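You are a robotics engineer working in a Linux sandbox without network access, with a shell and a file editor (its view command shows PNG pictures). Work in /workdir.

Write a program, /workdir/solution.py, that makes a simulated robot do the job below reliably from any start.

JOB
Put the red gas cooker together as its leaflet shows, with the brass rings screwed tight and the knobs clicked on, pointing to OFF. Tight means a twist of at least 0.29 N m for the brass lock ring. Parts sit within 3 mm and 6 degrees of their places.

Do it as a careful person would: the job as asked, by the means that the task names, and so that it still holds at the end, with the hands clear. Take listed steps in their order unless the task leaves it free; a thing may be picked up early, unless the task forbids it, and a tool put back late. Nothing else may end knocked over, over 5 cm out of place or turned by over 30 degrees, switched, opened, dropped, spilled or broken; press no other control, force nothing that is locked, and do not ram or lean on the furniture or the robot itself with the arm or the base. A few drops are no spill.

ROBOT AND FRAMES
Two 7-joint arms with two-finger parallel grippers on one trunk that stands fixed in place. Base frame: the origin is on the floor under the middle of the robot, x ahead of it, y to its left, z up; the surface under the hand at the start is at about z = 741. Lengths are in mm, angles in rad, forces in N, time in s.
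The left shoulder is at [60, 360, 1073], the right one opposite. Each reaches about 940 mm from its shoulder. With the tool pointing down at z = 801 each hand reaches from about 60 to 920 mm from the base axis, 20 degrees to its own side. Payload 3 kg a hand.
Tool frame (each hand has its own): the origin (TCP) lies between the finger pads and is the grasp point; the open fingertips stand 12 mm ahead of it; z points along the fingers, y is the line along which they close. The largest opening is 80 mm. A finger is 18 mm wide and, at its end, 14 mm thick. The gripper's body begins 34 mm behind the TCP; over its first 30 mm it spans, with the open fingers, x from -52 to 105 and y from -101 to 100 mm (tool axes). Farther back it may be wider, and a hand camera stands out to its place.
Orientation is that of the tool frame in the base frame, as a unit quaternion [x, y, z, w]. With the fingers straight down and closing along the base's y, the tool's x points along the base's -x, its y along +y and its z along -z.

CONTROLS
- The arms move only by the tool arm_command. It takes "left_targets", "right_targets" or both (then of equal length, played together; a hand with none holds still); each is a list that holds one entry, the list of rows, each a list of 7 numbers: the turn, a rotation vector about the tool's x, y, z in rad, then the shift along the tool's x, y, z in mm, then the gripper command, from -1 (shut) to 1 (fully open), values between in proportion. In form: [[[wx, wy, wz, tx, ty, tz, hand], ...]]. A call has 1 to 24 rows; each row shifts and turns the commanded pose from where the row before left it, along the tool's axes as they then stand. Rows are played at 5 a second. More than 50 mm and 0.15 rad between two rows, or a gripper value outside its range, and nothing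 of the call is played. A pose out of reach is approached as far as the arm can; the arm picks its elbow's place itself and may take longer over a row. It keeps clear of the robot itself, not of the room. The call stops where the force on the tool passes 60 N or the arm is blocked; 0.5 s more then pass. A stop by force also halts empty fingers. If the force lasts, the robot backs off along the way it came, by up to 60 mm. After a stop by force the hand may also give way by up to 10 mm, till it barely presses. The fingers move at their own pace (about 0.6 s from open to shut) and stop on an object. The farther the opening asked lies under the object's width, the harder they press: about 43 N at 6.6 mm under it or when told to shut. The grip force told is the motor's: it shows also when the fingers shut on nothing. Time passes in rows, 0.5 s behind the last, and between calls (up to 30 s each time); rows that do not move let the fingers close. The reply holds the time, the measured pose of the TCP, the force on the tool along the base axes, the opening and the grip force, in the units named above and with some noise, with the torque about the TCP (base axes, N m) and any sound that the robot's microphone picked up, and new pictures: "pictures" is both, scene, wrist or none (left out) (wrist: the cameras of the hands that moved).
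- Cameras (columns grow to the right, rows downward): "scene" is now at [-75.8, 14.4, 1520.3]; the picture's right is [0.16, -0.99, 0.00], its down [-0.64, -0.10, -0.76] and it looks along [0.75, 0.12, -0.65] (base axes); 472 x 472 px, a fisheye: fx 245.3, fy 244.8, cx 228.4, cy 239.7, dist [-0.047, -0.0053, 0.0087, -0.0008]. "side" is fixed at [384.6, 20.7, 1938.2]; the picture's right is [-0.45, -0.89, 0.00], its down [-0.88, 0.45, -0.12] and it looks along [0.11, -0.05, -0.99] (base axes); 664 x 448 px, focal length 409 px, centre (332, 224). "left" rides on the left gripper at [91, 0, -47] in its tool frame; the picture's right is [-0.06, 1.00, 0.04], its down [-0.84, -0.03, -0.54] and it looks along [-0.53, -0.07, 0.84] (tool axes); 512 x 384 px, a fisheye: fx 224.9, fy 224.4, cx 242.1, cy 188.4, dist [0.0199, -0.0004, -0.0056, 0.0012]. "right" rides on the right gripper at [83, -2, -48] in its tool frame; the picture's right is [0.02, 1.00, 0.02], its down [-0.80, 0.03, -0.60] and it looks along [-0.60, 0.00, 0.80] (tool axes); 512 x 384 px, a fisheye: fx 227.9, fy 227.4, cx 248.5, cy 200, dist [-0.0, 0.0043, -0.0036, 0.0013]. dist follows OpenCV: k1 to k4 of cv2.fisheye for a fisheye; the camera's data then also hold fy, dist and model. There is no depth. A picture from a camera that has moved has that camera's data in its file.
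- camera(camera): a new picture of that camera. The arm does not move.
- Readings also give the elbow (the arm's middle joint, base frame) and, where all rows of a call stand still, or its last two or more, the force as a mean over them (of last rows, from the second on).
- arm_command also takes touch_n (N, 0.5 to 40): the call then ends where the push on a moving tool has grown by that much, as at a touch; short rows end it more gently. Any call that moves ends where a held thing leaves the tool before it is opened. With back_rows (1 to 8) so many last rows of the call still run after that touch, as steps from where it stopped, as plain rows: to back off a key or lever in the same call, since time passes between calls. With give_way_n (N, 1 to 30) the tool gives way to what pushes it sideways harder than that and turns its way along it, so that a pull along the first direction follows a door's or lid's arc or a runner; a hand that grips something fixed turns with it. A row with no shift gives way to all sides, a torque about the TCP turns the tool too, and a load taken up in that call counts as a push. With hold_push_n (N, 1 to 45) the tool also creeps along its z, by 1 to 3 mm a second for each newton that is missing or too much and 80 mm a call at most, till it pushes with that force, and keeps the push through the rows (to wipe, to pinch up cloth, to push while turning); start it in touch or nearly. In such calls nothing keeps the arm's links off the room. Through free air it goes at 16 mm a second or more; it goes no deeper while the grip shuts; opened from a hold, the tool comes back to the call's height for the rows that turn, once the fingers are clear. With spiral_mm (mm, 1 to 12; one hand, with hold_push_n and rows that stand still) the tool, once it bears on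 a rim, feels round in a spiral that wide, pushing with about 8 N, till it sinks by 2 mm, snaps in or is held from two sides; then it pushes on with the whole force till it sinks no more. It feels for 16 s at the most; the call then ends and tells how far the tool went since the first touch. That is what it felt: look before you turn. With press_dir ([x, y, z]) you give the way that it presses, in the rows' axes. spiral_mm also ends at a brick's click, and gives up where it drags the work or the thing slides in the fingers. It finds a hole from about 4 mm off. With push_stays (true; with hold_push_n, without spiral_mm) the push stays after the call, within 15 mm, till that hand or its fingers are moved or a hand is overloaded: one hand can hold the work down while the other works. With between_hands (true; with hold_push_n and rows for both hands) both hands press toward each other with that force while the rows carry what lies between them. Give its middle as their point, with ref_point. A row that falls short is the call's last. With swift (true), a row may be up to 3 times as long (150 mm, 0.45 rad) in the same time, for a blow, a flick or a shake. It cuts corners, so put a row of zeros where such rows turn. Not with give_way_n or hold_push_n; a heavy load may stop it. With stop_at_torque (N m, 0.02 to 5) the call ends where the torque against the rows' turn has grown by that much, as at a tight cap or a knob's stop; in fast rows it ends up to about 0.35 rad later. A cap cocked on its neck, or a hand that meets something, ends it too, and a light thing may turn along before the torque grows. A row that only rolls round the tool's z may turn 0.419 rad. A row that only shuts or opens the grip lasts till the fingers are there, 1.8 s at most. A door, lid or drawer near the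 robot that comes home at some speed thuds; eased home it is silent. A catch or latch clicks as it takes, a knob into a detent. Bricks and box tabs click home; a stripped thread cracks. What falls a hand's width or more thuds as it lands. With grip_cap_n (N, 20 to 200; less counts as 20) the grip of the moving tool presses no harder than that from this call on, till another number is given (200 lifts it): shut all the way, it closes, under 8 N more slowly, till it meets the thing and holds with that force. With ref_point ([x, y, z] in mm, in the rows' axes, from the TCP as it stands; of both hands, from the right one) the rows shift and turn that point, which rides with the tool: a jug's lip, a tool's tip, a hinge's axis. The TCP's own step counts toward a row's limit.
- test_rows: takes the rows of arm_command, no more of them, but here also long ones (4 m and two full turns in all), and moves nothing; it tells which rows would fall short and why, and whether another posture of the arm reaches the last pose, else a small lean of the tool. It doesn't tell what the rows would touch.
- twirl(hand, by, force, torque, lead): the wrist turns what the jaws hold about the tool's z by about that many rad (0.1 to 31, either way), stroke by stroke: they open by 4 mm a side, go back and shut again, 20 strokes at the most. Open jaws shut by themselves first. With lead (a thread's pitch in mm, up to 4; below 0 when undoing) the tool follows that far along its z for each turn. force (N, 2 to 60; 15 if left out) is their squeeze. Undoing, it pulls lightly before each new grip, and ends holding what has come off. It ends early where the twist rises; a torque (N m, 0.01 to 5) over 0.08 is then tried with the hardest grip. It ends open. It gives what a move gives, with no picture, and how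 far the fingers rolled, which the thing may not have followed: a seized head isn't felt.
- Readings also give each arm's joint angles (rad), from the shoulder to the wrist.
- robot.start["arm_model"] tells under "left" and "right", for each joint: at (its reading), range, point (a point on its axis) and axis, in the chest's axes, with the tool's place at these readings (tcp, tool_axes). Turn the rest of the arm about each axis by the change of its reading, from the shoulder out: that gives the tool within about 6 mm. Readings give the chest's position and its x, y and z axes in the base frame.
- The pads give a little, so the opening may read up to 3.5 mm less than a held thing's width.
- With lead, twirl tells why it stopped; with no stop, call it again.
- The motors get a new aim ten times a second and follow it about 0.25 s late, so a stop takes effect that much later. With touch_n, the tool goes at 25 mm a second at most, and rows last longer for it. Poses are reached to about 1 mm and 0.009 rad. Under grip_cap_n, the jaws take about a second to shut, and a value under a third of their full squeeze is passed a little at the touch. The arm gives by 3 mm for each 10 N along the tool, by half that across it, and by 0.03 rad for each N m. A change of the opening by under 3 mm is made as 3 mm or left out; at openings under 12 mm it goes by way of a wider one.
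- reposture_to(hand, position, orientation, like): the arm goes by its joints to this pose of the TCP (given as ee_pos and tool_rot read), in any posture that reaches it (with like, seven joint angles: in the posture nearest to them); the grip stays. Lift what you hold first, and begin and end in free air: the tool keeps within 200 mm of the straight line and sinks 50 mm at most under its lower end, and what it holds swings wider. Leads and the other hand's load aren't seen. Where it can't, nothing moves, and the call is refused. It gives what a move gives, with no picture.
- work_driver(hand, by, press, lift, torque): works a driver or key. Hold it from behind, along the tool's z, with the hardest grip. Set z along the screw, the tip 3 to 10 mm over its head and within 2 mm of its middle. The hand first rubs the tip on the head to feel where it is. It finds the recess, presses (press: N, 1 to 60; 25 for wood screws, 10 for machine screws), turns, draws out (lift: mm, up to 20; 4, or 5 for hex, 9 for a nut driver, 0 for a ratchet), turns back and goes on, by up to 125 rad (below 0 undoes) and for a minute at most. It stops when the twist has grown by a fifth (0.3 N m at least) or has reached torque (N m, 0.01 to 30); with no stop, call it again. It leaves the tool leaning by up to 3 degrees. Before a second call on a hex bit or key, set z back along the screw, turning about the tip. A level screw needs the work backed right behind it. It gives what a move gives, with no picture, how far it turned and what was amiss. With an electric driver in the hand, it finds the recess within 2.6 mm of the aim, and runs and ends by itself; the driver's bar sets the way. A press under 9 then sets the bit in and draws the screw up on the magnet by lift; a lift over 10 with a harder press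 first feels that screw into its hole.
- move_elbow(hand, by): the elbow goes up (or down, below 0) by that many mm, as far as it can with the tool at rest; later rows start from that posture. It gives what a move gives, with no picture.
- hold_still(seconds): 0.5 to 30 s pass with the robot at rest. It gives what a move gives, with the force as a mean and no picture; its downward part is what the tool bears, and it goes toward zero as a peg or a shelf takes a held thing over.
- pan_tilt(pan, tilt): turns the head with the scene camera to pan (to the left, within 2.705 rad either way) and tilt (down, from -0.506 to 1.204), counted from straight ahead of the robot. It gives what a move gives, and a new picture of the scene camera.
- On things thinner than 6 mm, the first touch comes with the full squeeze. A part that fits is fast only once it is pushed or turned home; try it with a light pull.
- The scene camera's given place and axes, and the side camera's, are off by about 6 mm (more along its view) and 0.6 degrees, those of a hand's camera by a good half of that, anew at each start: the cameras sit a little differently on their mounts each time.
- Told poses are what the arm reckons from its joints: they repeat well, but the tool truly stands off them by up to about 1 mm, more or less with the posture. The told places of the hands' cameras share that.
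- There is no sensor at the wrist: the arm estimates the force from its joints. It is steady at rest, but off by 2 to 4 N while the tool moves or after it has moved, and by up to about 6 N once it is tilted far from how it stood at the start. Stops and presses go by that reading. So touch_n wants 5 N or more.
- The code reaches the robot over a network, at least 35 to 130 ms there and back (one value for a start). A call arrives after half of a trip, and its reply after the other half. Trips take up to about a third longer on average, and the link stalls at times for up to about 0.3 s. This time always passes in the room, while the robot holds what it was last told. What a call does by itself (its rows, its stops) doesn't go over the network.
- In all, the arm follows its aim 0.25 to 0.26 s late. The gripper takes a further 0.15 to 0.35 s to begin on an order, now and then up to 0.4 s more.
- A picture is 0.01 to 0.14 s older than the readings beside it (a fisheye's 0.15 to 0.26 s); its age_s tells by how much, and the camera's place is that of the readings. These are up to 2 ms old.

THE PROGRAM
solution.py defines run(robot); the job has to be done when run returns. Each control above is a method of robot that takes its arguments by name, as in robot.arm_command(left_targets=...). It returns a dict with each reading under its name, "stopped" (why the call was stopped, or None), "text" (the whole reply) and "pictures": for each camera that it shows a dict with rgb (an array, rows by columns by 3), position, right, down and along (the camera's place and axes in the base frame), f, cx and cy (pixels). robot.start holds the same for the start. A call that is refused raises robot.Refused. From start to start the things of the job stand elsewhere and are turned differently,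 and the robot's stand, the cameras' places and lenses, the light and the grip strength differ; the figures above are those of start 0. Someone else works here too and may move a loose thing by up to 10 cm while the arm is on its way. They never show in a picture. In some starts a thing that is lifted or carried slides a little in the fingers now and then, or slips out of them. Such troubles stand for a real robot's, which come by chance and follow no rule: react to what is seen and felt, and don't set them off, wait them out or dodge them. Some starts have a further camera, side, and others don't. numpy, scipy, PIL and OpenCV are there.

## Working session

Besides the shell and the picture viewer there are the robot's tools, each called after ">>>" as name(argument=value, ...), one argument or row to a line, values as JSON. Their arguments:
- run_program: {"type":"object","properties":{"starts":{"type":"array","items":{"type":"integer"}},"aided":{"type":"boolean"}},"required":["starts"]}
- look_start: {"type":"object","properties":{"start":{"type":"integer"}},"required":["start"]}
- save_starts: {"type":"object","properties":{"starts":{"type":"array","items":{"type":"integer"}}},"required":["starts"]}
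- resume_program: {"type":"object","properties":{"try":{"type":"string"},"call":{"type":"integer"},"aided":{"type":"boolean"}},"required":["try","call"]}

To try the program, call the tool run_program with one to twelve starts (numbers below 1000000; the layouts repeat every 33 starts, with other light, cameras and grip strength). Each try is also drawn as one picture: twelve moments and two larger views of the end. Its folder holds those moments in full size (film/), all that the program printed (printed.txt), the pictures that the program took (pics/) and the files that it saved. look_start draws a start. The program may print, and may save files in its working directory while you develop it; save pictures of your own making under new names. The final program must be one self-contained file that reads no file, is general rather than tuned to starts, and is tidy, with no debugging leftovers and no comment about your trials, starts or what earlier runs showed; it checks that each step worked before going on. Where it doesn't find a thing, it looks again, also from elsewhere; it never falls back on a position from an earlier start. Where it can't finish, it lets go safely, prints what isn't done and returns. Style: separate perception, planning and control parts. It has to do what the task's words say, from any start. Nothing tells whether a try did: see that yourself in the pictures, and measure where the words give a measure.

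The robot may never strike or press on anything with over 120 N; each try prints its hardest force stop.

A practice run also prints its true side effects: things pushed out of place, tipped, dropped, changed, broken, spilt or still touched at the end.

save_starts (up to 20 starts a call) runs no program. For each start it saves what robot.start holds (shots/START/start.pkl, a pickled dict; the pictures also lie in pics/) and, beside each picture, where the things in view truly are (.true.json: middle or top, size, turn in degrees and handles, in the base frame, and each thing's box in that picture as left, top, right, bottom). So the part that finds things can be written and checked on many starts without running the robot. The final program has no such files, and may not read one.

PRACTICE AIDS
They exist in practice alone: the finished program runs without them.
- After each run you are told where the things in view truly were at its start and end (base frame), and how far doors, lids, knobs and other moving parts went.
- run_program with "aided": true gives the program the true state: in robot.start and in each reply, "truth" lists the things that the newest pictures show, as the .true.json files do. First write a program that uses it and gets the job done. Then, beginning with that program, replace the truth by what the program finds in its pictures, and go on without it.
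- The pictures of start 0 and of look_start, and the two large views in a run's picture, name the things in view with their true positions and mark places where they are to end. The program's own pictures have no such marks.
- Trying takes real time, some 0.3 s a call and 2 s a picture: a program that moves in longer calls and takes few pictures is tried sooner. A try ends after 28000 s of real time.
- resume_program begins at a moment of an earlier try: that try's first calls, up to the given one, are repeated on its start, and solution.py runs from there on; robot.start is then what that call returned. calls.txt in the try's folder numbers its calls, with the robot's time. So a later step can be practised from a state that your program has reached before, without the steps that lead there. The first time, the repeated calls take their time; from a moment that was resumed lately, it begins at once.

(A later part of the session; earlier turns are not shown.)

```bash
cd /workdir && ls && wc -l src/*.py && cat src/f_job.py
```

```text
camlib.py
dev
pics
runs
shots
show.py
sol.py
solution.py
src
src_023
src_024
src_025
src_027
start0
summ.py
v
  112 src/a_geometry.py
  191 src/b_shapes.py
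  637 src/c_perception.py
  449 src/d_planning.py
  134 src/e_control.py
  399 src/f_job.py
 1922 total
class Job:
    ATTEMPTS = 24
    # How far over its seat a part first meets what it goes onto.
    ENTRY = {"bowl": 30, "ring": 27.5, "spreader": 9.5, "cover": 6, "knob": 10, "stand": 6}
    # How far over its seat it may stop when it is lowered: a ring stops on its thread, a knob on its catch.
    STOP = {"bowl": 9, "ring": THREAD_LENGTH, "spreader": 4, "cover": 3, "knob": 6.5, "stand": 3}
    PITCH, SNUG, TIGHT, TURNING_GRIP, BEARING = 2.0, 0.36, (0.52, 0.52, 0.45, 0.4, 0.4, 0.36), 40, 7
    KNOB_PUSH = 47
    LOOK_HEIGHT = 120

    def __init__(self, robot):
        self.robot = robot
        self.arms = {side: Arm(robot, side) for side in SIDES}
        self.arm = self.load = None
        self.scene = self.planner = None
        self.done = []
        self.surveys = 0
        self.unsure = False

    # ---- moving about

    def go(self, goal):
        """Takes the working hand to a pose, over everything that is in between."""
        arm = self.arm
        arm.travel(*self.planner.way_over(arm.side, arm.aim, goal, self.load) if self.planner else [goal])

    def use(self, side):
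        """Makes this hand the working one; the other one goes to rest first."""
        if self.arm and self.arm.side != side:
            self.rest()
        self.arm = self.arms[side]
        return self.arm

    def rest(self):
        self.go(rest_pose(self.arm.side))
        if self.arm.elbow_aside():
            self.arm.reposture(rest_pose(self.arm.side))

    def first_reachable(self, transfers):
        """The first of the transfers that the robot confirms its arm can go through."""
        failed = []
        for transfer in transfers:
            ends = np.r_[transfer.pick, transfer.place, 100 * SIDES[transfer.side]]
            if len(failed) < 12 and all(np.abs(ends - other).max() > 15 for other in failed):
                way = [shifted(tool, height * UP) for tool in (transfer.pick, transfer.place) for height in (80, 0, 80)]
                if self.use(transfer.side).reaches(*way):
                    return transfer
                failed.append(ends)
        return None

    # ---- looking

    def shots_from(self, side, poses):
        shots = []
        for tool in poses:
            self.use(side).opening = 80
            self.go(tool)
            shots.append(self.arm.shot())
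        return shots

    def survey(self):
        """Shots of the whole table. Each survey takes them from other places than the two before."""
        shift = SURVEY_SHIFTS[self.surveys % len(SURVEY_SHIFTS)]
        self.surveys += 1
        return [shot for side in SIDES
                for shot in self.shots_from(side, [shifted(tool, shift) for tool in survey_poses(side)])]

    def feel_cooker(self, cooker):
        """The height of the cooker's top."""
        side, tool = feeling_pose(cooker)
        arm = self.use(side)
        arm.opening = 0
        arm.travel(shifted(tool, 140 * UP), shifted(tool, 35 * UP))
        top = cooker[2, 3] - 35 + arm.feel(shifted(tool, -35 * UP), step=3)
        arm.travel(shifted(tool, 140 * UP))
        if top < cooker[2, 3] - 32:
            raise Trouble("the cooker's top was not felt")
        return top

    def learn_scene(self):
        """Finds the cooker, measures it and the cameras' mounts, and finds the parts."""
        shots = self.survey()
        spotted = spot_cooker([View(shot) for shot in shots], ROUGH_TABLE + COOKER_HEIGHT, SIZES, COOKER_OUTLINE)
        if spotted is None:
            raise Trouble("the cooker was not found")
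        cooker, size = spotted
        close = []
        for side in reversed(SIDES):
            spot = apply(cooker, [[-15, 30 * SIDES[side], 0]])[0]
            close += self.shots_from(side, look_poses(side, spot, spot[2] + 150))
            if side == feeling_pose(cooker)[0]:
                cooker[2, 3] = self.feel_cooker(cooker)
        cooker, size, mounts, quality = calibrate([View(shot) for shot in shots + close], cooker, size)
        if quality < 0.6:
            raise Trouble("the cooker could not be measured")
        self.scene = Scene(cooker, size, mounts)
        views = [self.scene.view(shot) for shot in shots]
        self.scene.take_stock(views)
        self.scene.map_surroundings(views)
        self.planner = Planner(self.scene)

    def look_again(self, kinds):
        """Finds out anew where everything is, and searches for what is missing of these kinds."""
        scene = self.scene
        views = [scene.view(shot) for shot in self.survey()]
        scene.find_cooker(views)
        scene.take_stock(views)
        for kind in kinds:
            for spots in scene.suspects(views, kind) if scene.missing()[kind] else []:
                side = nearer_side(spots.mean(0))
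                poses = look_poses(side, spots.mean(0), scene.cooker[2, 3] + self.LOOK_HEIGHT)
                if scene.identify(self.shots_from(side, poses), kind, spots):
                    break
        scene.map_surroundings(views)
        self.unsure = False

    def check_cooker(self, shot, held=None):
        if not self.scene.update_cooker(shot, held):
            self.unsure = True
            raise Trouble("the cooker is not where it was")

    # ---- handling parts

    def holding(self):
        return self.load is not None and self.arm.width() > max(self.load.grip.width - 8, 0.4)

    def sight(self, part):
        """Measures a loose part from where the hand is; if it has shifted, till two measurements agree."""
        scene = self.scene
        for _ in range(4):
            shot, expected = self.arm.shot(), scene.middle(part)
            if not scene.update_part(shot, part):
                break
            if np.linalg.norm(scene.middle(part) - expected) < 3:
                return
        scene.forget(part)
        scene.take_stock([scene.view(shot)])
        raise Trouble(f"the {part.kind.name} is not where it was")

    def pick(self, part, transfer):
        """Looks at the part from close by, takes it and lifts it a little."""
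        scene, grip, arm = self.scene, transfer.grip, self.use(transfer.side)
        on_part = np.linalg.inv(part.frame) @ tool_frame(transfer.pick)
        arm.opening = max(grip.opening, 50)
        first = bowl_pinch(scene.size, grip, transfer.pick)[0] if part.kind is BOWL else transfer.pick
        self.go(shifted(first, 55 * UP))
        self.sight(part)
        goal = tool_pose(part.frame @ on_part, transfer.pick[3])
        if tilt_of(tool_frame(goal)) < 90:
            raise Trouble(f"the {part.kind.name} lies upside down")
        way = bowl_pinch(scene.size, grip, goal) if part.kind is BOWL else [goal]
        self.grasp(part, grip, way[0])
        part.state = "held"
        self.load = Load(part, grip, np.linalg.inv(tool_frame(grip.tool)), way[0])
        if part.kind is BOWL:
            arm.move(way[1], turn=2.3)
            arm.move(way[2], step=3)
        arm.grip(0, FULL_GRIP)
        arm.travel(shifted(arm.aim, 30 * UP), step=10)

    def grasp(self, part, grip, tool):
        """Feels down round a part to a pose, and shuts the fingers softly."""
        scene, arm = self.scene, self.arm
        clear = apply(part.frame, corners(part.kind, scene.size))[:, 2].max() + 21 - tool[2]
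        closing = tool_frame(tool)[:3, 1]
        out = (UP - closing[2] * closing) / (1 - closing[2] ** 2)
        arm.opening = grip.opening
        arm.travel(shifted(tool, (clear + 10) * out), shifted(tool, clear * out), step=8)
        if arm.feel(shifted(tool, (clear - 3) * out), tool, step=3.5) > 4:
            scene.doubt(part)
            raise Trouble(f"the fingers met something over the {part.kind.name}")
        if arm.reply["stopped"]:
            arm.move(shifted(arm.aim, 1.5 * UP))
        arm.grip(0, SOFT_GRIP)
        if not max(grip.width - 5, 0.4) < arm.width() < grip.width + 4 + 8 * (part.kind is BOWL):
            scene.doubt(part)
            raise Trouble(f"the fingers missed the {part.kind.name}")

    def carry(self, transfer, side, height):
        """Carries the held part to a height over its seat and lines it up by sight. Gives the tool's pose at the seat."""
        scene, arm, load, kind = self.scene, self.arm, self.load, self.load.part.kind
        turn = np.linalg.inv(scene.seat(kind, side)) @ tool_frame(transfer.place) @ load.frame
        goal = transfer.place
        self.go(shifted(goal, height * UP))
        for _ in range(3):
            shot = arm.shot()
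            held = scene.held_frame(shot, kind, load.frame) if self.holding() else None
            if held is None:
                raise Trouble(f"the {kind.name} does not show in the hand")
            self.check_cooker(shot, (kind, shot.tool @ held))
            last, goal = goal, tool_pose(scene.seat(kind, side) @ turn @ np.linalg.inv(held), goal[3])
            if np.abs(goal - last).max() < 1.5:
                break
            arm.travel(shifted(goal, (height + 5) * UP), shifted(goal, height * UP), step=10)
        return goal

    def release(self, part, grip):
        """Opens the fingers and draws them away from the part."""
        arm = self.arm
        if part.kind is BOWL:
            arm.move(shifted(arm.pose(), 4.5 * UP))
        arm.grip(grip.width + 10)
        self.load = None
        away = -25 * arm.frame()[:3, 2] if part.kind is BOWL else 25 * UP
        arm.travel(shifted(arm.aim, away), step=8)
        arm.opening = 80
        arm.travel(shifted(arm.aim, 30 * UP), step=6)

    def click_on(self):
        """Pushes the held knob down till its catch is heard."""
        arm = self.arm
        for _ in range(10):
            if "snap" in arm.heard or "click" in arm.heard:
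                arm.move(shifted(arm.pose(), -2 * UP))
                return
            if arm.read("ft_force")[2] > self.KNOB_PUSH:
                break
            arm.move(shifted(arm.aim, -4 * UP), step=2)
        raise Trouble("the knob did not click on")

    def place(self, part, side, transfer):
        """Sets the held part on its seat, lets go and checks how it sits."""
        scene, arm, kind = self.scene, self.arm, part.kind
        entry, stop = scene.size * self.ENTRY[kind.family], scene.size * self.STOP[kind.family]
        goal = self.carry(transfer, side, entry + 18)
        arm.heard = ""
        arm.travel(shifted(goal, (entry + 10) * UP), shifted(goal, (entry + 5) * UP), step=3)
        short = arm.feel(shifted(goal, (entry + 3) * UP), shifted(goal, -2 * UP)) - 2
        if stop < short < entry + 3:
            short = arm.lower(goal[2] - 2) - 2
        if stop < short < entry + 3:
            arm.feel_round()
            short = arm.lower(goal[2] - 2) - 2
        if short > stop:
            raise Trouble(f"the {kind.name} stopped {short:.0f} mm over its seat")
        if kind is KNOB:
            self.click_on()
        part.state, part.side, part.frame = "fitted", side, scene.seat(kind, side)
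        self.release(part, transfer.grip)
        part.frame = part.frame @ upright([0, 0, short * (kind is RING)])

    def finish(self, part):
        """Tightens a part that lies on its seat, if it is a ring, and checks how it sits."""
        scene, kind = self.scene, part.kind
        if kind is RING:
            self.tighten(part)
        arm = self.arm
        look = second_look(arm.side, part.frame[:3, 3], scene.cooker[2, 3] + self.LOOK_HEIGHT, arm.aim[3])
        shots = [arm.shot()] + self.shots_from(arm.side, [look])
        self.check_cooker(shots[1])
        frame = scene.frame_at_seat(shots, kind, part.side)
        if frame is None or not scene.sits_well(kind, part.side, frame):
            scene.forget(part)
            raise Trouble(f"the {kind.name} does not show on its seat")
        part.frame = frame
        self.done.append((kind, part.side))

    def tighten(self, ring):
        """Screws a ring down, stroke by stroke, till it is tight."""
        scene = self.scene
        stroke = self.first_reachable(self.planner.strokes(ring, {side: arm.aim[3] for side, arm in self.arms.items()}))
        if stroke is None:
            raise Trouble("no hand can turn the lock ring")
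        arm, sweep = self.arm, stroke.pick[3] - stroke.place[3]
        height = ring.frame[2, 3] - scene.seat(RING, ring.side)[2, 3]
        arm.opening = stroke.grip.opening
        self.go(shifted(stroke.pick, 45 * UP))
        on_cooker = np.linalg.inv(scene.cooker) @ tool_frame(stroke.pick)
        scene.update_cooker(arm.shot())
        first = tool_pose(scene.cooker @ on_cooker, stroke.pick[3])
        arm.travel(shifted(first, (height + 16) * UP), step=10)
        if arm.feel(shifted(first, height * UP), step=4) > 4:
            raise Trouble("the fingers met something over the lock ring")
        snug, torques = False, list(self.TIGHT)
        while torques and height > -3 * self.PITCH:
            start = shifted(first, max(height, 0) * UP)
            arm.travel(start)
            arm.grip(0, self.TURNING_GRIP)
            if abs(arm.width() - stroke.grip.width) > 5:
                raise Trouble("the fingers missed the lock ring")
            if snug and self.turn(35, 1.5, torques.pop(0)):
                return self.release(ring, stroke.grip)
            late = height < 1.1 * self.PITCH
            snug = not snug and self.turn(min(sweep, 90) if late else sweep, 4 if late else 8, self.SNUG)
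            height += self.PITCH * (arm.aim[3] - start[3]) / 360
            ring.frame = scene.seat(RING, ring.side) @ upright([0, 0, max(height, 0)])
            arm.grip(stroke.grip.width + 10)
        raise Trouble("the lock ring does not get tight")

    def turn(self, angle, pace, torque):
        """Turns the held ring clockwise, bearing on it so that the cooker does not turn along.

        Tells whether the twist grew by that torque.
        """
        arm, start = self.arm, self.arm.aim
        arm.move(shifted(start, -self.BEARING * UP), step=3)
        stopped = arm.move(arm.aim - [0, 0, self.PITCH * angle / 360, angle, 0, 0], turn=pace, stop_at_torque=torque)
        if stopped and "torque" not in stopped:
            raise Trouble(f"the lock ring could not be turned: {stopped}")
        if not stopped:
            arm.move(shifted(arm.aim, self.BEARING * UP))
        return bool(stopped)

    # ---- the job

    def fit_one(self, places):
        """Fits one of the parts that a step still lacks."""
        scene, planner = self.scene, self.planner
        if self.unsure or any(scene.missing()[kind] for kind, _ in places):
            self.look_again({kind for kind, _ in places})
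        for part in scene.parts:
            if (part.kind, part.side) in places:
                return self.finish(part)
        if not any(scene.loose(kind) for kind, _ in places):
            raise Trouble(f"the {places[0][0].name} was not found")
        part, side = planner.first_move(places)
        seat = scene.seat(part.kind, side)
        steady = not (part.askew() and part.kind.barrel)
        transfer = steady and self.first_reachable(planner.transfers(part, seat))
        if transfer:
            self.pick(part, transfer)
            self.place(part, side, transfer)
            return self.finish(part)
        transfer = (steady and self.first_reachable(planner.relays(part, seat))
                    or part.kind.barrel and self.first_reachable(planner.tumbles(part)))
        if not transfer:
            scene.forget(part)
            raise Trouble(f"no hand can take the {part.kind.name}")
        self.pick(part, transfer)
        self.set_down(part, transfer)

    def set_down(self, part, transfer):
        """Sets the held part on the table, to take it anew from there."""
        self.go(shifted(transfer.place, 30 * UP))
        self.arm.feel(shifted(transfer.place, -1 * UP))
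        part.state, part.frame = "loose", tool_frame(transfer.place) @ self.load.frame
        self.release(part, transfer.grip)
        if tilt_of(part.frame) > 0.5:
            self.scene.forget(part)

    def put_back(self):
        """Lowers the held part till it touches: where it was taken, if the hand can get there."""
        arm = self.arm
        with suppress(Trouble):
            arm.travel(shifted(arm.aim, 30 * UP), step=6)
            self.go(shifted(self.load.pick, 45 * UP))
        with suppress(Trouble):
            if self.holding():
                arm.lower(self.scene.table, step=4)

    def free_hand(self):
        """After a trouble: lets go of what the working hand holds, and lifts the hand clear."""
        arm = self.arm
        if self.planner:
            self.planner.setbacks[arm.side].append(arm.pose())
        with suppress(Trouble):
            arm.move(arm.pose())
        if self.holding():
            self.put_back()
        if self.load:
            self.load.part.frame = arm.frame() @ self.load.frame
            self.scene.forget(self.load.part)
            self.load = None
        with suppress(Trouble):
            arm.grip(arm.width() + 12 * (arm.opening == 0))
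            arm.move(shifted(arm.aim, np.clip(ROUGH_TABLE + 220 - arm.aim[2], 0, 50) * UP), step=8)
        if arm.wrist_flipped():
            arm.reposture(rest_pose(arm.side))

    def persist(self, action, is_done):
        """Repeats an action till its aim is reached, and tells whether it was."""
        for _ in range(self.ATTEMPTS):
            if is_done():
                break
            try:
                action()
            except Trouble as trouble:
                print(f"Trouble: {trouble}.")
                self.free_hand()
        return is_done()

    def open_places(self, places):
        return [place for place in places if place not in self.done]

    def assemble(self):
        for side in SIDES:
            self.use(side)
        if self.persist(self.learn_scene, lambda: self.planner is not None):
            for step in STEPS:
                if not self.persist(lambda: self.fit_one(self.open_places(step)), lambda: not self.open_places(step)):
                    break
        with suppress(Trouble):
            self.rest()
        left = [f"{kind.name} ({side})" for kind, side in self.open_places(PLACES)]
        print("Not done: " + ", ".join(left) if left else "The cooker is put together.")


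def run(robot):
    Job(robot).assemble()
```

```bash
cd /workdir && cat src/e_control.py
```

```text
# ======================================================================================================
# Control
# ======================================================================================================

SOFT_GRIP, FULL_GRIP = 26, 200
TOUCH, BUMP = 8, 20


class Trouble(Exception):
    """Something did not go as it should."""


class Arm:
    """One arm with its hand and camera. aim is the pose that it was last told."""

    def __init__(self, robot, side):
        self.robot, self.side, self.reply = robot, side, robot.start
        self.opening = 80.0
        self.heard = ""
        self.aim = self.wound_pose()

    def read(self, name):
        return np.array(self.reply[f"{self.side}_{name}"], float)

    def frame(self):
        return motion(np.r_[self.read("ee_pos"), Rotation.from_quat(self.read("tool_rot")).as_rotvec(degrees=True)])

    def pose(self):
        return tool_pose(self.frame(), self.aim[3])

    def wound_pose(self):
        joints = np.degrees(self.read("joint angles"))
        return tool_pose(self.frame(), SIDES[self.side] * (180 + joints[6] - joints[0] - joints[2]))

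    def width(self):
        return float(self.read("grip_width"))

    def force(self):
        return float(np.linalg.norm(self.read("ft_force")))

    def targets(self, poses):
        """The rows that lead from the first of the poses through the others."""
        frames = tool_frame(poses)
        steps = np.linalg.inv(frames[:-1]) @ frames[1:]
        turns = Rotation.from_matrix(steps[:, :3, :3]).as_rotvec()
        return {self.side + "_targets": [np.c_[turns, steps[:, :3, 3], np.full(len(steps), self.opening / 40 - 1)].tolist()]}

    def reaches(self, *way):
        turning = np.abs(np.diff([self.aim, *way], axis=0))[:, 3:].sum()
        poses = between([self.aim, *way], 1000, max(20, turning / (23 - len(way))))
        try:
            return "every row is in reach" in self.robot.test_rows(**self.targets(poses))["text"]
        except self.robot.Refused:
            return False

    def move(self, *way, step=40, turn=8, **options):
        """Moves along the way. Gives the reason if the robot stopped early."""
        poses = between([self.aim, *way], step, turn)
        for stretch in (poses[first:first + 25] for first in range(0, len(poses) - 1, 24)):
            try:
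                self.reply = self.robot.arm_command(**self.targets(stretch), **options)
            except self.robot.Refused as refusal:
                raise Trouble(f"a move was refused: {refusal}") from refusal
            self.heard += " ".join(line for line in self.reply["text"].splitlines() if line.startswith("heard"))
            self.aim, stopped = stretch[-1], self.reply["stopped"]
            if "hold_push_n" in options:
                self.aim = self.pose()
            if stopped or self.fell_short():
                self.aim = self.wound_pose()
                if not stopped:
                    raise Trouble(f"the {self.side} arm fell short of a pose")
                if "left the tool" in stopped:
                    raise Trouble(f"a part slipped out of the {self.side} hand")
                return stopped
        return None

    def fell_short(self):
        """Whether the tool is farther from its aim than the arm's giving explains."""
        miss = np.abs(self.pose() - self.aim)
        return np.linalg.norm(miss[:3]) > 12 + 0.6 * self.force() or miss[3:].max() > 8

    def travel(self, *way, **options):
        """Moves through free air and comes to rest. The next move makes up for what this one missed by."""
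        for _ in range(2):
            stopped = self.move(*way, way[-1], **options)
            if stopped:
                raise Trouble(f"the {self.side} arm was stopped: {stopped}")
            if self.force() > BUMP:
                raise Trouble(f"the {self.side} hand bears on something")
            self.aim, way = self.pose(), way[-1:]
            if np.abs(self.aim - way[0]).max() < 4:
                return
        raise Trouble(f"the {self.side} arm fell short of a pose")

    def feel(self, *way, step=2.5, force=TOUCH):
        """Moves slowly till the end of the way or a touch. Gives how far over the end it stopped."""
        self.move(*way, step=step, touch_n=force)
        return self.pose()[2] - way[-1][2]

    def lower(self, z, **options):
        """Feels straight down to a height. Gives how far over it the tool stopped."""
        return self.feel(shifted(self.aim, min(z - self.aim[2], 0) * UP), **options)

    def feel_round(self):
        """Bears down lightly and feels round in a small spiral till the held part sinks in."""
        down = -self.frame()[2, :3]
        self.move(self.aim, self.aim, hold_push_n=TOUCH, spiral_mm=3.5, press_dir=down.tolist())

    def grip(self, opening, force=FULL_GRIP):
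        self.opening = min(opening, 80)
        self.move(self.aim, grip_cap_n=force)

    def shot(self):
        picture = self.robot.camera(camera=self.side)["pictures"][self.side]
        return Shot(self.side, picture, self.frame(), self.width())

    def wrist_flipped(self):
        return abs(self.read("joint angles")[4]) > 2

    def elbow_aside(self):
        joints = self.read("joint angles")
        return abs(joints[2]) > 0.7 or abs(joints[4]) > 0.5

    def reposture(self, tool):
        """Goes by the joints to a pose, with the elbow over the line from the shoulder to the hand."""
        swing = SIDES[self.side] * np.radians(bearing(self.side, tool))
        like = [swing, -0.5, 0, 2.6, 0, 1.1, swing + np.radians(SIDES[self.side] * tool[3] - 180)]
        turn = Rotation.from_matrix(tool_frame(tool)[:3, :3]).as_quat()
        with suppress(self.robot.Refused):
            self.reply = self.robot.reposture_to(hand=self.side, position=tool[:3].tolist(),
                                                 orientation=turn.tolist(), like=[*map(float, like)])
        self.aim = self.wound_pose()
```

```bash
cd /workdir && cat src/a_geometry.py src/b_shapes.py
```

```text
"""Puts the two-ring gas cooker together.

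The file has five parts: geometry, the shapes of the kit and of the hand, perception, planning and control.
Lengths are in mm and angles in degrees. A frame is a 4 x 4 matrix. A pose of a tool is six numbers: the
place of its TCP, the azimuth of the side on which its camera stands, its lean and its roll.
"""
import copy
import itertools
from collections import Counter
from contextlib import contextmanager, suppress
from dataclasses import dataclass, field

import cv2
import numpy as np
from scipy.ndimage import maximum_filter1d
from scipy.spatial.transform import Rotation

# ======================================================================================================
# Geometry
# ======================================================================================================

UP = np.array([0.0, 0.0, 1.0])
SIDES = {"left": 1, "right": -1}


def unit(v):
    return v / np.maximum(np.linalg.norm(v, axis=-1, keepdims=True), 1e-9)


def wrap(angle, period=360):
    return (angle + period / 2) % period - period / 2


def outside(values, low, high):
    """How far values lie outside a range."""
    return np.abs(values - np.clip(values, low, high))


def span(limit, step):
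    """Evenly spaced values from -limit to limit."""
    return np.linspace(-limit, limit, 2 * int(np.ceil(limit / step)) + 1)


def lattice(*values):
    """All combinations of the values, one to a row."""
    return np.stack(np.meshgrid(*values, indexing="ij"), -1).reshape(-1, len(values)).astype(float)


def motion(x):
    """The frames for shifts x[..., :3] and rotation vectors x[..., 3:6]."""
    x = np.asarray(x, float)
    frames = np.zeros(x.shape[:-1] + (4, 4))
    turns = Rotation.from_rotvec(x[..., 3:6].reshape(-1, 3), degrees=True)
    frames[..., :3, :3] = turns.as_matrix().reshape(x.shape[:-1] + (3, 3))
    frames[..., :3, 3] = x[..., :3]
    frames[..., 3, 3] = 1
    return frames


def upright(place, yaw=0.0):
    return motion([*place, 0, 0, yaw])


def turned(frame, yaws):
    """The frame, turned about its own z by each of the angles."""
    return frame @ motion(np.outer(yaws, [0, 0, 0, 0, 0, 1]))


def apply(frames, points):
    return np.asarray(points, float) @ np.swapaxes(frames[..., :3, :3], -1, -2) + frames[..., None, :3, 3]


def yaw_of(frame):
    return float(np.degrees(np.arctan2(frame[1, 0], frame[0, 0])))


def tilt_of(frames):
    return np.degrees(np.arccos(np.clip(frames[..., 2, 2], -1, 1)))


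def pose(place, azimuth, lean=0.0, roll=0.0):
    return np.array([*place, azimuth, lean, roll], float)


def shifted(tool, shift):
    return tool + np.r_[shift, 0, 0, 0]


def tool_frame(tools):
    tools = np.asarray(tools)
    angles = (tools[..., 3:] * [1, -1, 1] + [0, 0, 180]).reshape(-1, 3)
    turns = Rotation.from_euler("ZYX", angles, degrees=True).as_rotvec(degrees=True)
    return motion(np.concatenate([tools[..., :3], turns.reshape(tools.shape[:-1] + (3,))], -1))


def tool_pose(frames, near_azimuth):
    """The poses of tool frames, with the azimuth wound to lie nearest to the given one."""
    yaw, pitch, roll = Rotation.from_matrix(frames[..., :3, :3] * [1, -1, -1]).as_euler("ZYX", degrees=True).T
    angles = np.stack([near_azimuth + wrap(yaw - near_azimuth), -pitch, roll], -1)
    return np.concatenate([frames[..., :3, 3], angles], -1)


def between(way, step, turn):
    """The poses of a way, filled in so that neighbours are at most step mm and turn degrees apart."""
    poses = [way[0]]
    for goal in way[1:]:
        change = np.abs(goal - poses[-1])
        count = max(1, np.linalg.norm(change[:3]) / step, np.hypot(change[3] + change[5], change[4]) / turn)
        poses += list(np.linspace(poses[-1], goal, int(np.ceil(count - 1e-6)) + 1)[1:])
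    return np.array(poses)


# ======================================================================================================
# Shapes of the kit (at its nominal size; the true size is measured) and of the hand
# ======================================================================================================
# An outline is an array of edge points, each with its place, the edge's direction and two directions that
# both have to face the camera for the edge to show. A part's frame stands at the middle of its foot. The
# cooker's frame stands at the middle of its top, with x toward the OFF marks and y toward the large burner.


def circle(radius, z, shows="all", centre=(0, 0)):
    angles = np.linspace(0, 2 * np.pi, int(np.clip(2.4 * radius, 16, 84)), endpoint=False) + 0.04
    out = np.c_[np.cos(angles), np.sin(angles), 0 * angles]
    facing = {"all": 0 * out + UP, "near": out, "far": -out}[shows]
    return np.stack([radius * out + [*centre, z], np.cross(UP, out), facing, facing], 1)


def line(start, end, facing=UP, count=6):
    points = np.linspace(start, end, count + 2)[1:-1]
    return np.stack(np.broadcast_arrays(points, unit(np.subtract(end, start)), facing, facing), 1)


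def drum(radius, low, high, centre=(0, 0)):
    return np.r_[circle(radius, low, "near", centre), circle(radius, high, "far", centre)]


def sized(outline, size):
    return outline * [[size], [1], [1], [1]]


def moved(outline, frame):
    return outline @ frame[:3, :3].T + np.outer([1, 0, 0, 0], frame[:3, 3])


def seen_from(direction, outline):
    return np.concatenate([outline[:, :3], 0 * outline[:, 3:] + direction], 1)


def skyline(start, end, face, other_face, count):
    """The edge between two faces, which shows where just one of them does."""
    return np.concatenate([seen_from(-sign * np.array(other_face), line(start, end, sign * np.array(face), count))
                           for sign in (-1, 1)])


KNOB_SKIRT = drum(16, 0, 14.6)


def knob_outline():
    parts = [KNOB_SKIRT[(KNOB_SKIRT[:, 0, 2] == 0) | (np.abs(KNOB_SKIRT[:, 0, 1]) > 6)]]
    parts += [line([2.5, y, 27], [14.5, y, 27], count=8) for y in (-1.9, 1.9)]
    parts += [line([x, -1.9, 27], [x, 1.9, 27], count=3) for x in (2.5, 14.5)]
    parts += [line([-15, -5, 26.6], [-15, 5, 26.6], [1, 0, 0], 4)]
    return np.concatenate(parts)


def stand_outline():
    prong = [line([29, -2.5, z], [29, 2.5, z], [facing, 0, 0], 2) for z, facing in ((62.5, 1), (54.5, -1))]
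    for side in (-1, 1):
        prong += [line([29, 3 * side, 62.5], [74, 3 * side, 62.5], [0, -side, 0], 12),
                  line([29, 3 * side, 54.5], [68, 3 * side, 54.5], [0, side, 0], 12)]
    prongs = [np.concatenate(prong) @ upright([0, 0, 0], 90 * i)[:3, :3] for i in range(4)]
    return np.concatenate(prongs + [circle(68.2, 22), circle(73.2, 22)])


@dataclass(frozen=True)
class Kind:
    name: str
    family: str
    radius: float
    height: float
    colour: str
    seat: float                                   # height of its foot over the cooker's top, once fitted
    rims: tuple                                   # a height, and the radii of the circles that show best there
    outline: np.ndarray = field(compare=False)
    period: float = 0                             # the turn after which it looks the same; 0 if it is round
    barrel: float = 0                             # the height of its round side, if the fingers can span that
    hollow: float = 0                             # the radius of the recess in its underside
    tilts: tuple = ((0, 50),)                     # the ranges of tilt in which it may lie after a fall
    tipping: float = 180                          # let go at a larger tilt than this, it may fall on its head
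    faintness: float = 0                          # how much worse than the others it may match, on a grey table


def spreader(size, radius):
    outline = np.r_[circle(radius, 18), circle(radius, 0, "near"), circle(12.4, 18, "near"), circle(12, 22, "far")]
    return Kind(size + " flame spreader", "spreader", radius, 23, "steel", 20.6, (18, radius, 12.4), outline,
                barrel=18, hollow=16.5, tilts=((0, 50), (60, 110), (130, 180)), tipping=97, faintness=0.1)


def cover(size, radius):
    return Kind(size + " burner cover", "cover", radius, 12, "black", 37.8, (5, radius), drum(radius, 0, 9),
                barrel=9, hollow=14, tilts=((0, 35), (35, 80), (100, 180)), tipping=69)


BOWL = Kind("drip bowl", "bowl", 59, 14, "any", 0, (13.5, 58.8, 55.2),
            np.r_[circle(58.8, 13.3), circle(55.2, 13.8), circle(46.4, 2.4, "far"), circle(16.5, 2.4)])
RING = Kind("lock ring", "ring", 22.3, 14, "brass", 2.6, (14, 22.2, 16.4),
            np.r_[drum(22.2, 0, 14), circle(16.4, 14)], barrel=14, hollow=16.4, tilts=((0, 45), (45, 90)))
KNOB = Kind("knob", "knob", 16, 27, "black", 3, (9, 16.5), knob_outline(), 360, barrel=14.6, hollow=5,
            tilts=((0, 40), (75, 105), (115, 145), (165, 180)))
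STAND = Kind("pot stand", "stand", 74.5, 63, "any", 0, (22, 68.2, 73.2), stand_outline(), 90)
SPREADERS = {"left": spreader("large", 28.7), "right": spreader("small", 21.4)}
COVERS = {"left": cover("large", 28.9), "right": cover("small", 21.5)}

# The leaflet's steps, in order. Each fills two places; a place is a kind of part and the side that it goes to.
STEPS = [[(kinds[side] if isinstance(kinds, dict) else kinds, side) for side in SIDES]
         for kinds in (BOWL, RING, SPREADERS, COVERS, KNOB, STAND)]
PLACES = [place for step in STEPS for place in step]


def flipped(kind, size=1.0):
    """The move that turns a part over while its round side stays in place."""
    return motion([0, 0, size * kind.barrel, 180, 0, 0])


def all_round(kind):
    """The outline of a part that may lie any way up."""
    if not kind.barrel:
        return kind.outline
    ends = np.r_[circle(kind.radius, kind.barrel), circle(kind.radius, 0, "near")]
    top = [ends] + [circle(radius, kind.barrel) for radius in kind.rims[2:]]
    parts = [seen_from(UP, np.concatenate(top)),
             moved(seen_from(UP, np.r_[ends, circle(kind.hollow, kind.barrel)]), flipped(kind))]
    side = skyline([kind.radius, 0, 0], [kind.radius, 0, kind.barrel], [1, 0.213, 0], [1, -0.213, 0], int(kind.barrel / 2))
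    parts += [moved(side, upright([0, 0, 0], yaw)) for yaw in range(0, 360, 24)]
    for sign in (-1, 1) if kind is KNOB else ():
        parts += [skyline([-15, 5.8 * sign, 27], [15, 5.8 * sign, 27], UP, [0, sign, 0], 15),
                  skyline([15 * sign, -5.8, 27], [15 * sign, 5.8, 27], UP, [sign, 0, 0], 5)]
        parts += [skyline([15 * sign, y, 17], [15 * sign, y, 27], [0, y, 0], [sign, 0, 0], 5) for y in (-5.8, 5.8)]
    return np.concatenate(parts)


ROUGH_TABLE = 741.0
SIZES = 1 + span(0.1, 0.02)
CLUTTER_HEIGHT = 45.0
COOKER_HALF = np.array([100.0, 180.0])
COOKER_HEIGHT = 56.0
TUBE_HEIGHT = 29.8
THREAD_LENGTH = 13.0
SPINDLE_HEIGHT = 13.0
BURNERS = {side: (20, 90 * sign) for side, sign in SIDES.items()}
SPINDLES = {side: (-74, 40 * sign) for side, sign in SIDES.items()}
SOCKETS = [np.add(burner, corner) for burner in BURNERS.values() for corner in 50.2 * lattice([-1, 1], [-1, 1])]
SOCKET_OUTLINE = np.concatenate([drum(8, 0, 5.8, socket) for socket in SOCKETS])
COOKER_OUTLINE = np.concatenate(
    [SOCKET_OUTLINE] + [drum(8.4, 0, 2.8, spindle) for spindle in SPINDLES.values()]
    + [circle(radius, TUBE_HEIGHT, "all", burner) for burner in BURNERS.values() for radius in (9, 14.8)])
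COOKER_RIM = np.concatenate([line([*COOKER_HALF * [x, y], 0], [*COOKER_HALF * [-y, x], 0], count=90)
                             for x, y in lattice([-1, 1], [-1, 1])])
LEDGES = {side: (-82, 117 * sign, 0) for side, sign in SIDES.items()}     # bare spots at the front of its top

# The leaflet leans back behind the cooker; its frame stands at the middle of its lower edge.
LEAFLET_CORNER = np.array([140.0, 210.0, 263.0])
LEAFLET_OUTLINE = np.concatenate(
    [line(LEAFLET_CORNER * a, LEAFLET_CORNER * b, [-2, 0, 1], count) for a, b, count in
     (([0, 1, 0], [1, 1, 1], 14), ([0, -1, 0], [1, -1, 1], 14), ([0, -1, 0], [0, 1, 0], 8))])

FINGERTIP = 12.3


def block(low, high, step):
    """Points that fill a box."""
    return lattice(*[np.linspace(a, b, int(abs(b - a) / step) + 2) for a, b in zip(low, high)])


def solids(kind):
    """A part as convex pieces, each given by its corners."""
    def disc(radius, z):
        return circle(radius, z)[:, 0]

    if kind is STAND:
        pieces = [(block((29, -3, 54.5), (74, 3, 62.5), 99), 90), (block((68, -3, 0), (74, 3, 62.5), 99), 90),
                  (block((67.5, -10, 19), (73.5, 10, 25), 99), 15)]
        return [apply(upright([0, 0, 0], yaw), piece) for piece, step in pieces for yaw in range(0, 360, step)]
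    if kind is KNOB:
        return [np.r_[disc(16, 0), disc(16, 14.6)], block((-15, -5.8, 14.6), (15, 5.8, 27), 99)]
    if kind is BOWL:
        return [np.r_[disc(47, 0), disc(kind.radius, kind.height)]]
    return [np.r_[disc(kind.radius, 0), disc(kind.radius, kind.barrel), disc(12, kind.height)]]


def corners(kind, size):
    return size * np.concatenate(solids(kind))


def hand_blocks(opening):
    """The hand as boxes of points in the tool frame: the fingers, the body, its plug and the camera."""
    half = opening / 2
    fingers = [block((-9, s * half, -6), (9, s * (half + 14), FINGERTIP), 7) for s in (-1, 1)]
    fingers += [block((-11, s * (half + 7), -37), (11, s * (half + 27), -12), 9) for s in (-1, 1)]
    return fingers + [block((-27, -101, -60), (27, 101, -36), 12), block((-52, -16, -84), (-30, 16, -44), 12),
                      block((62, -24, -66), (105, 24, -33), 12)]
```

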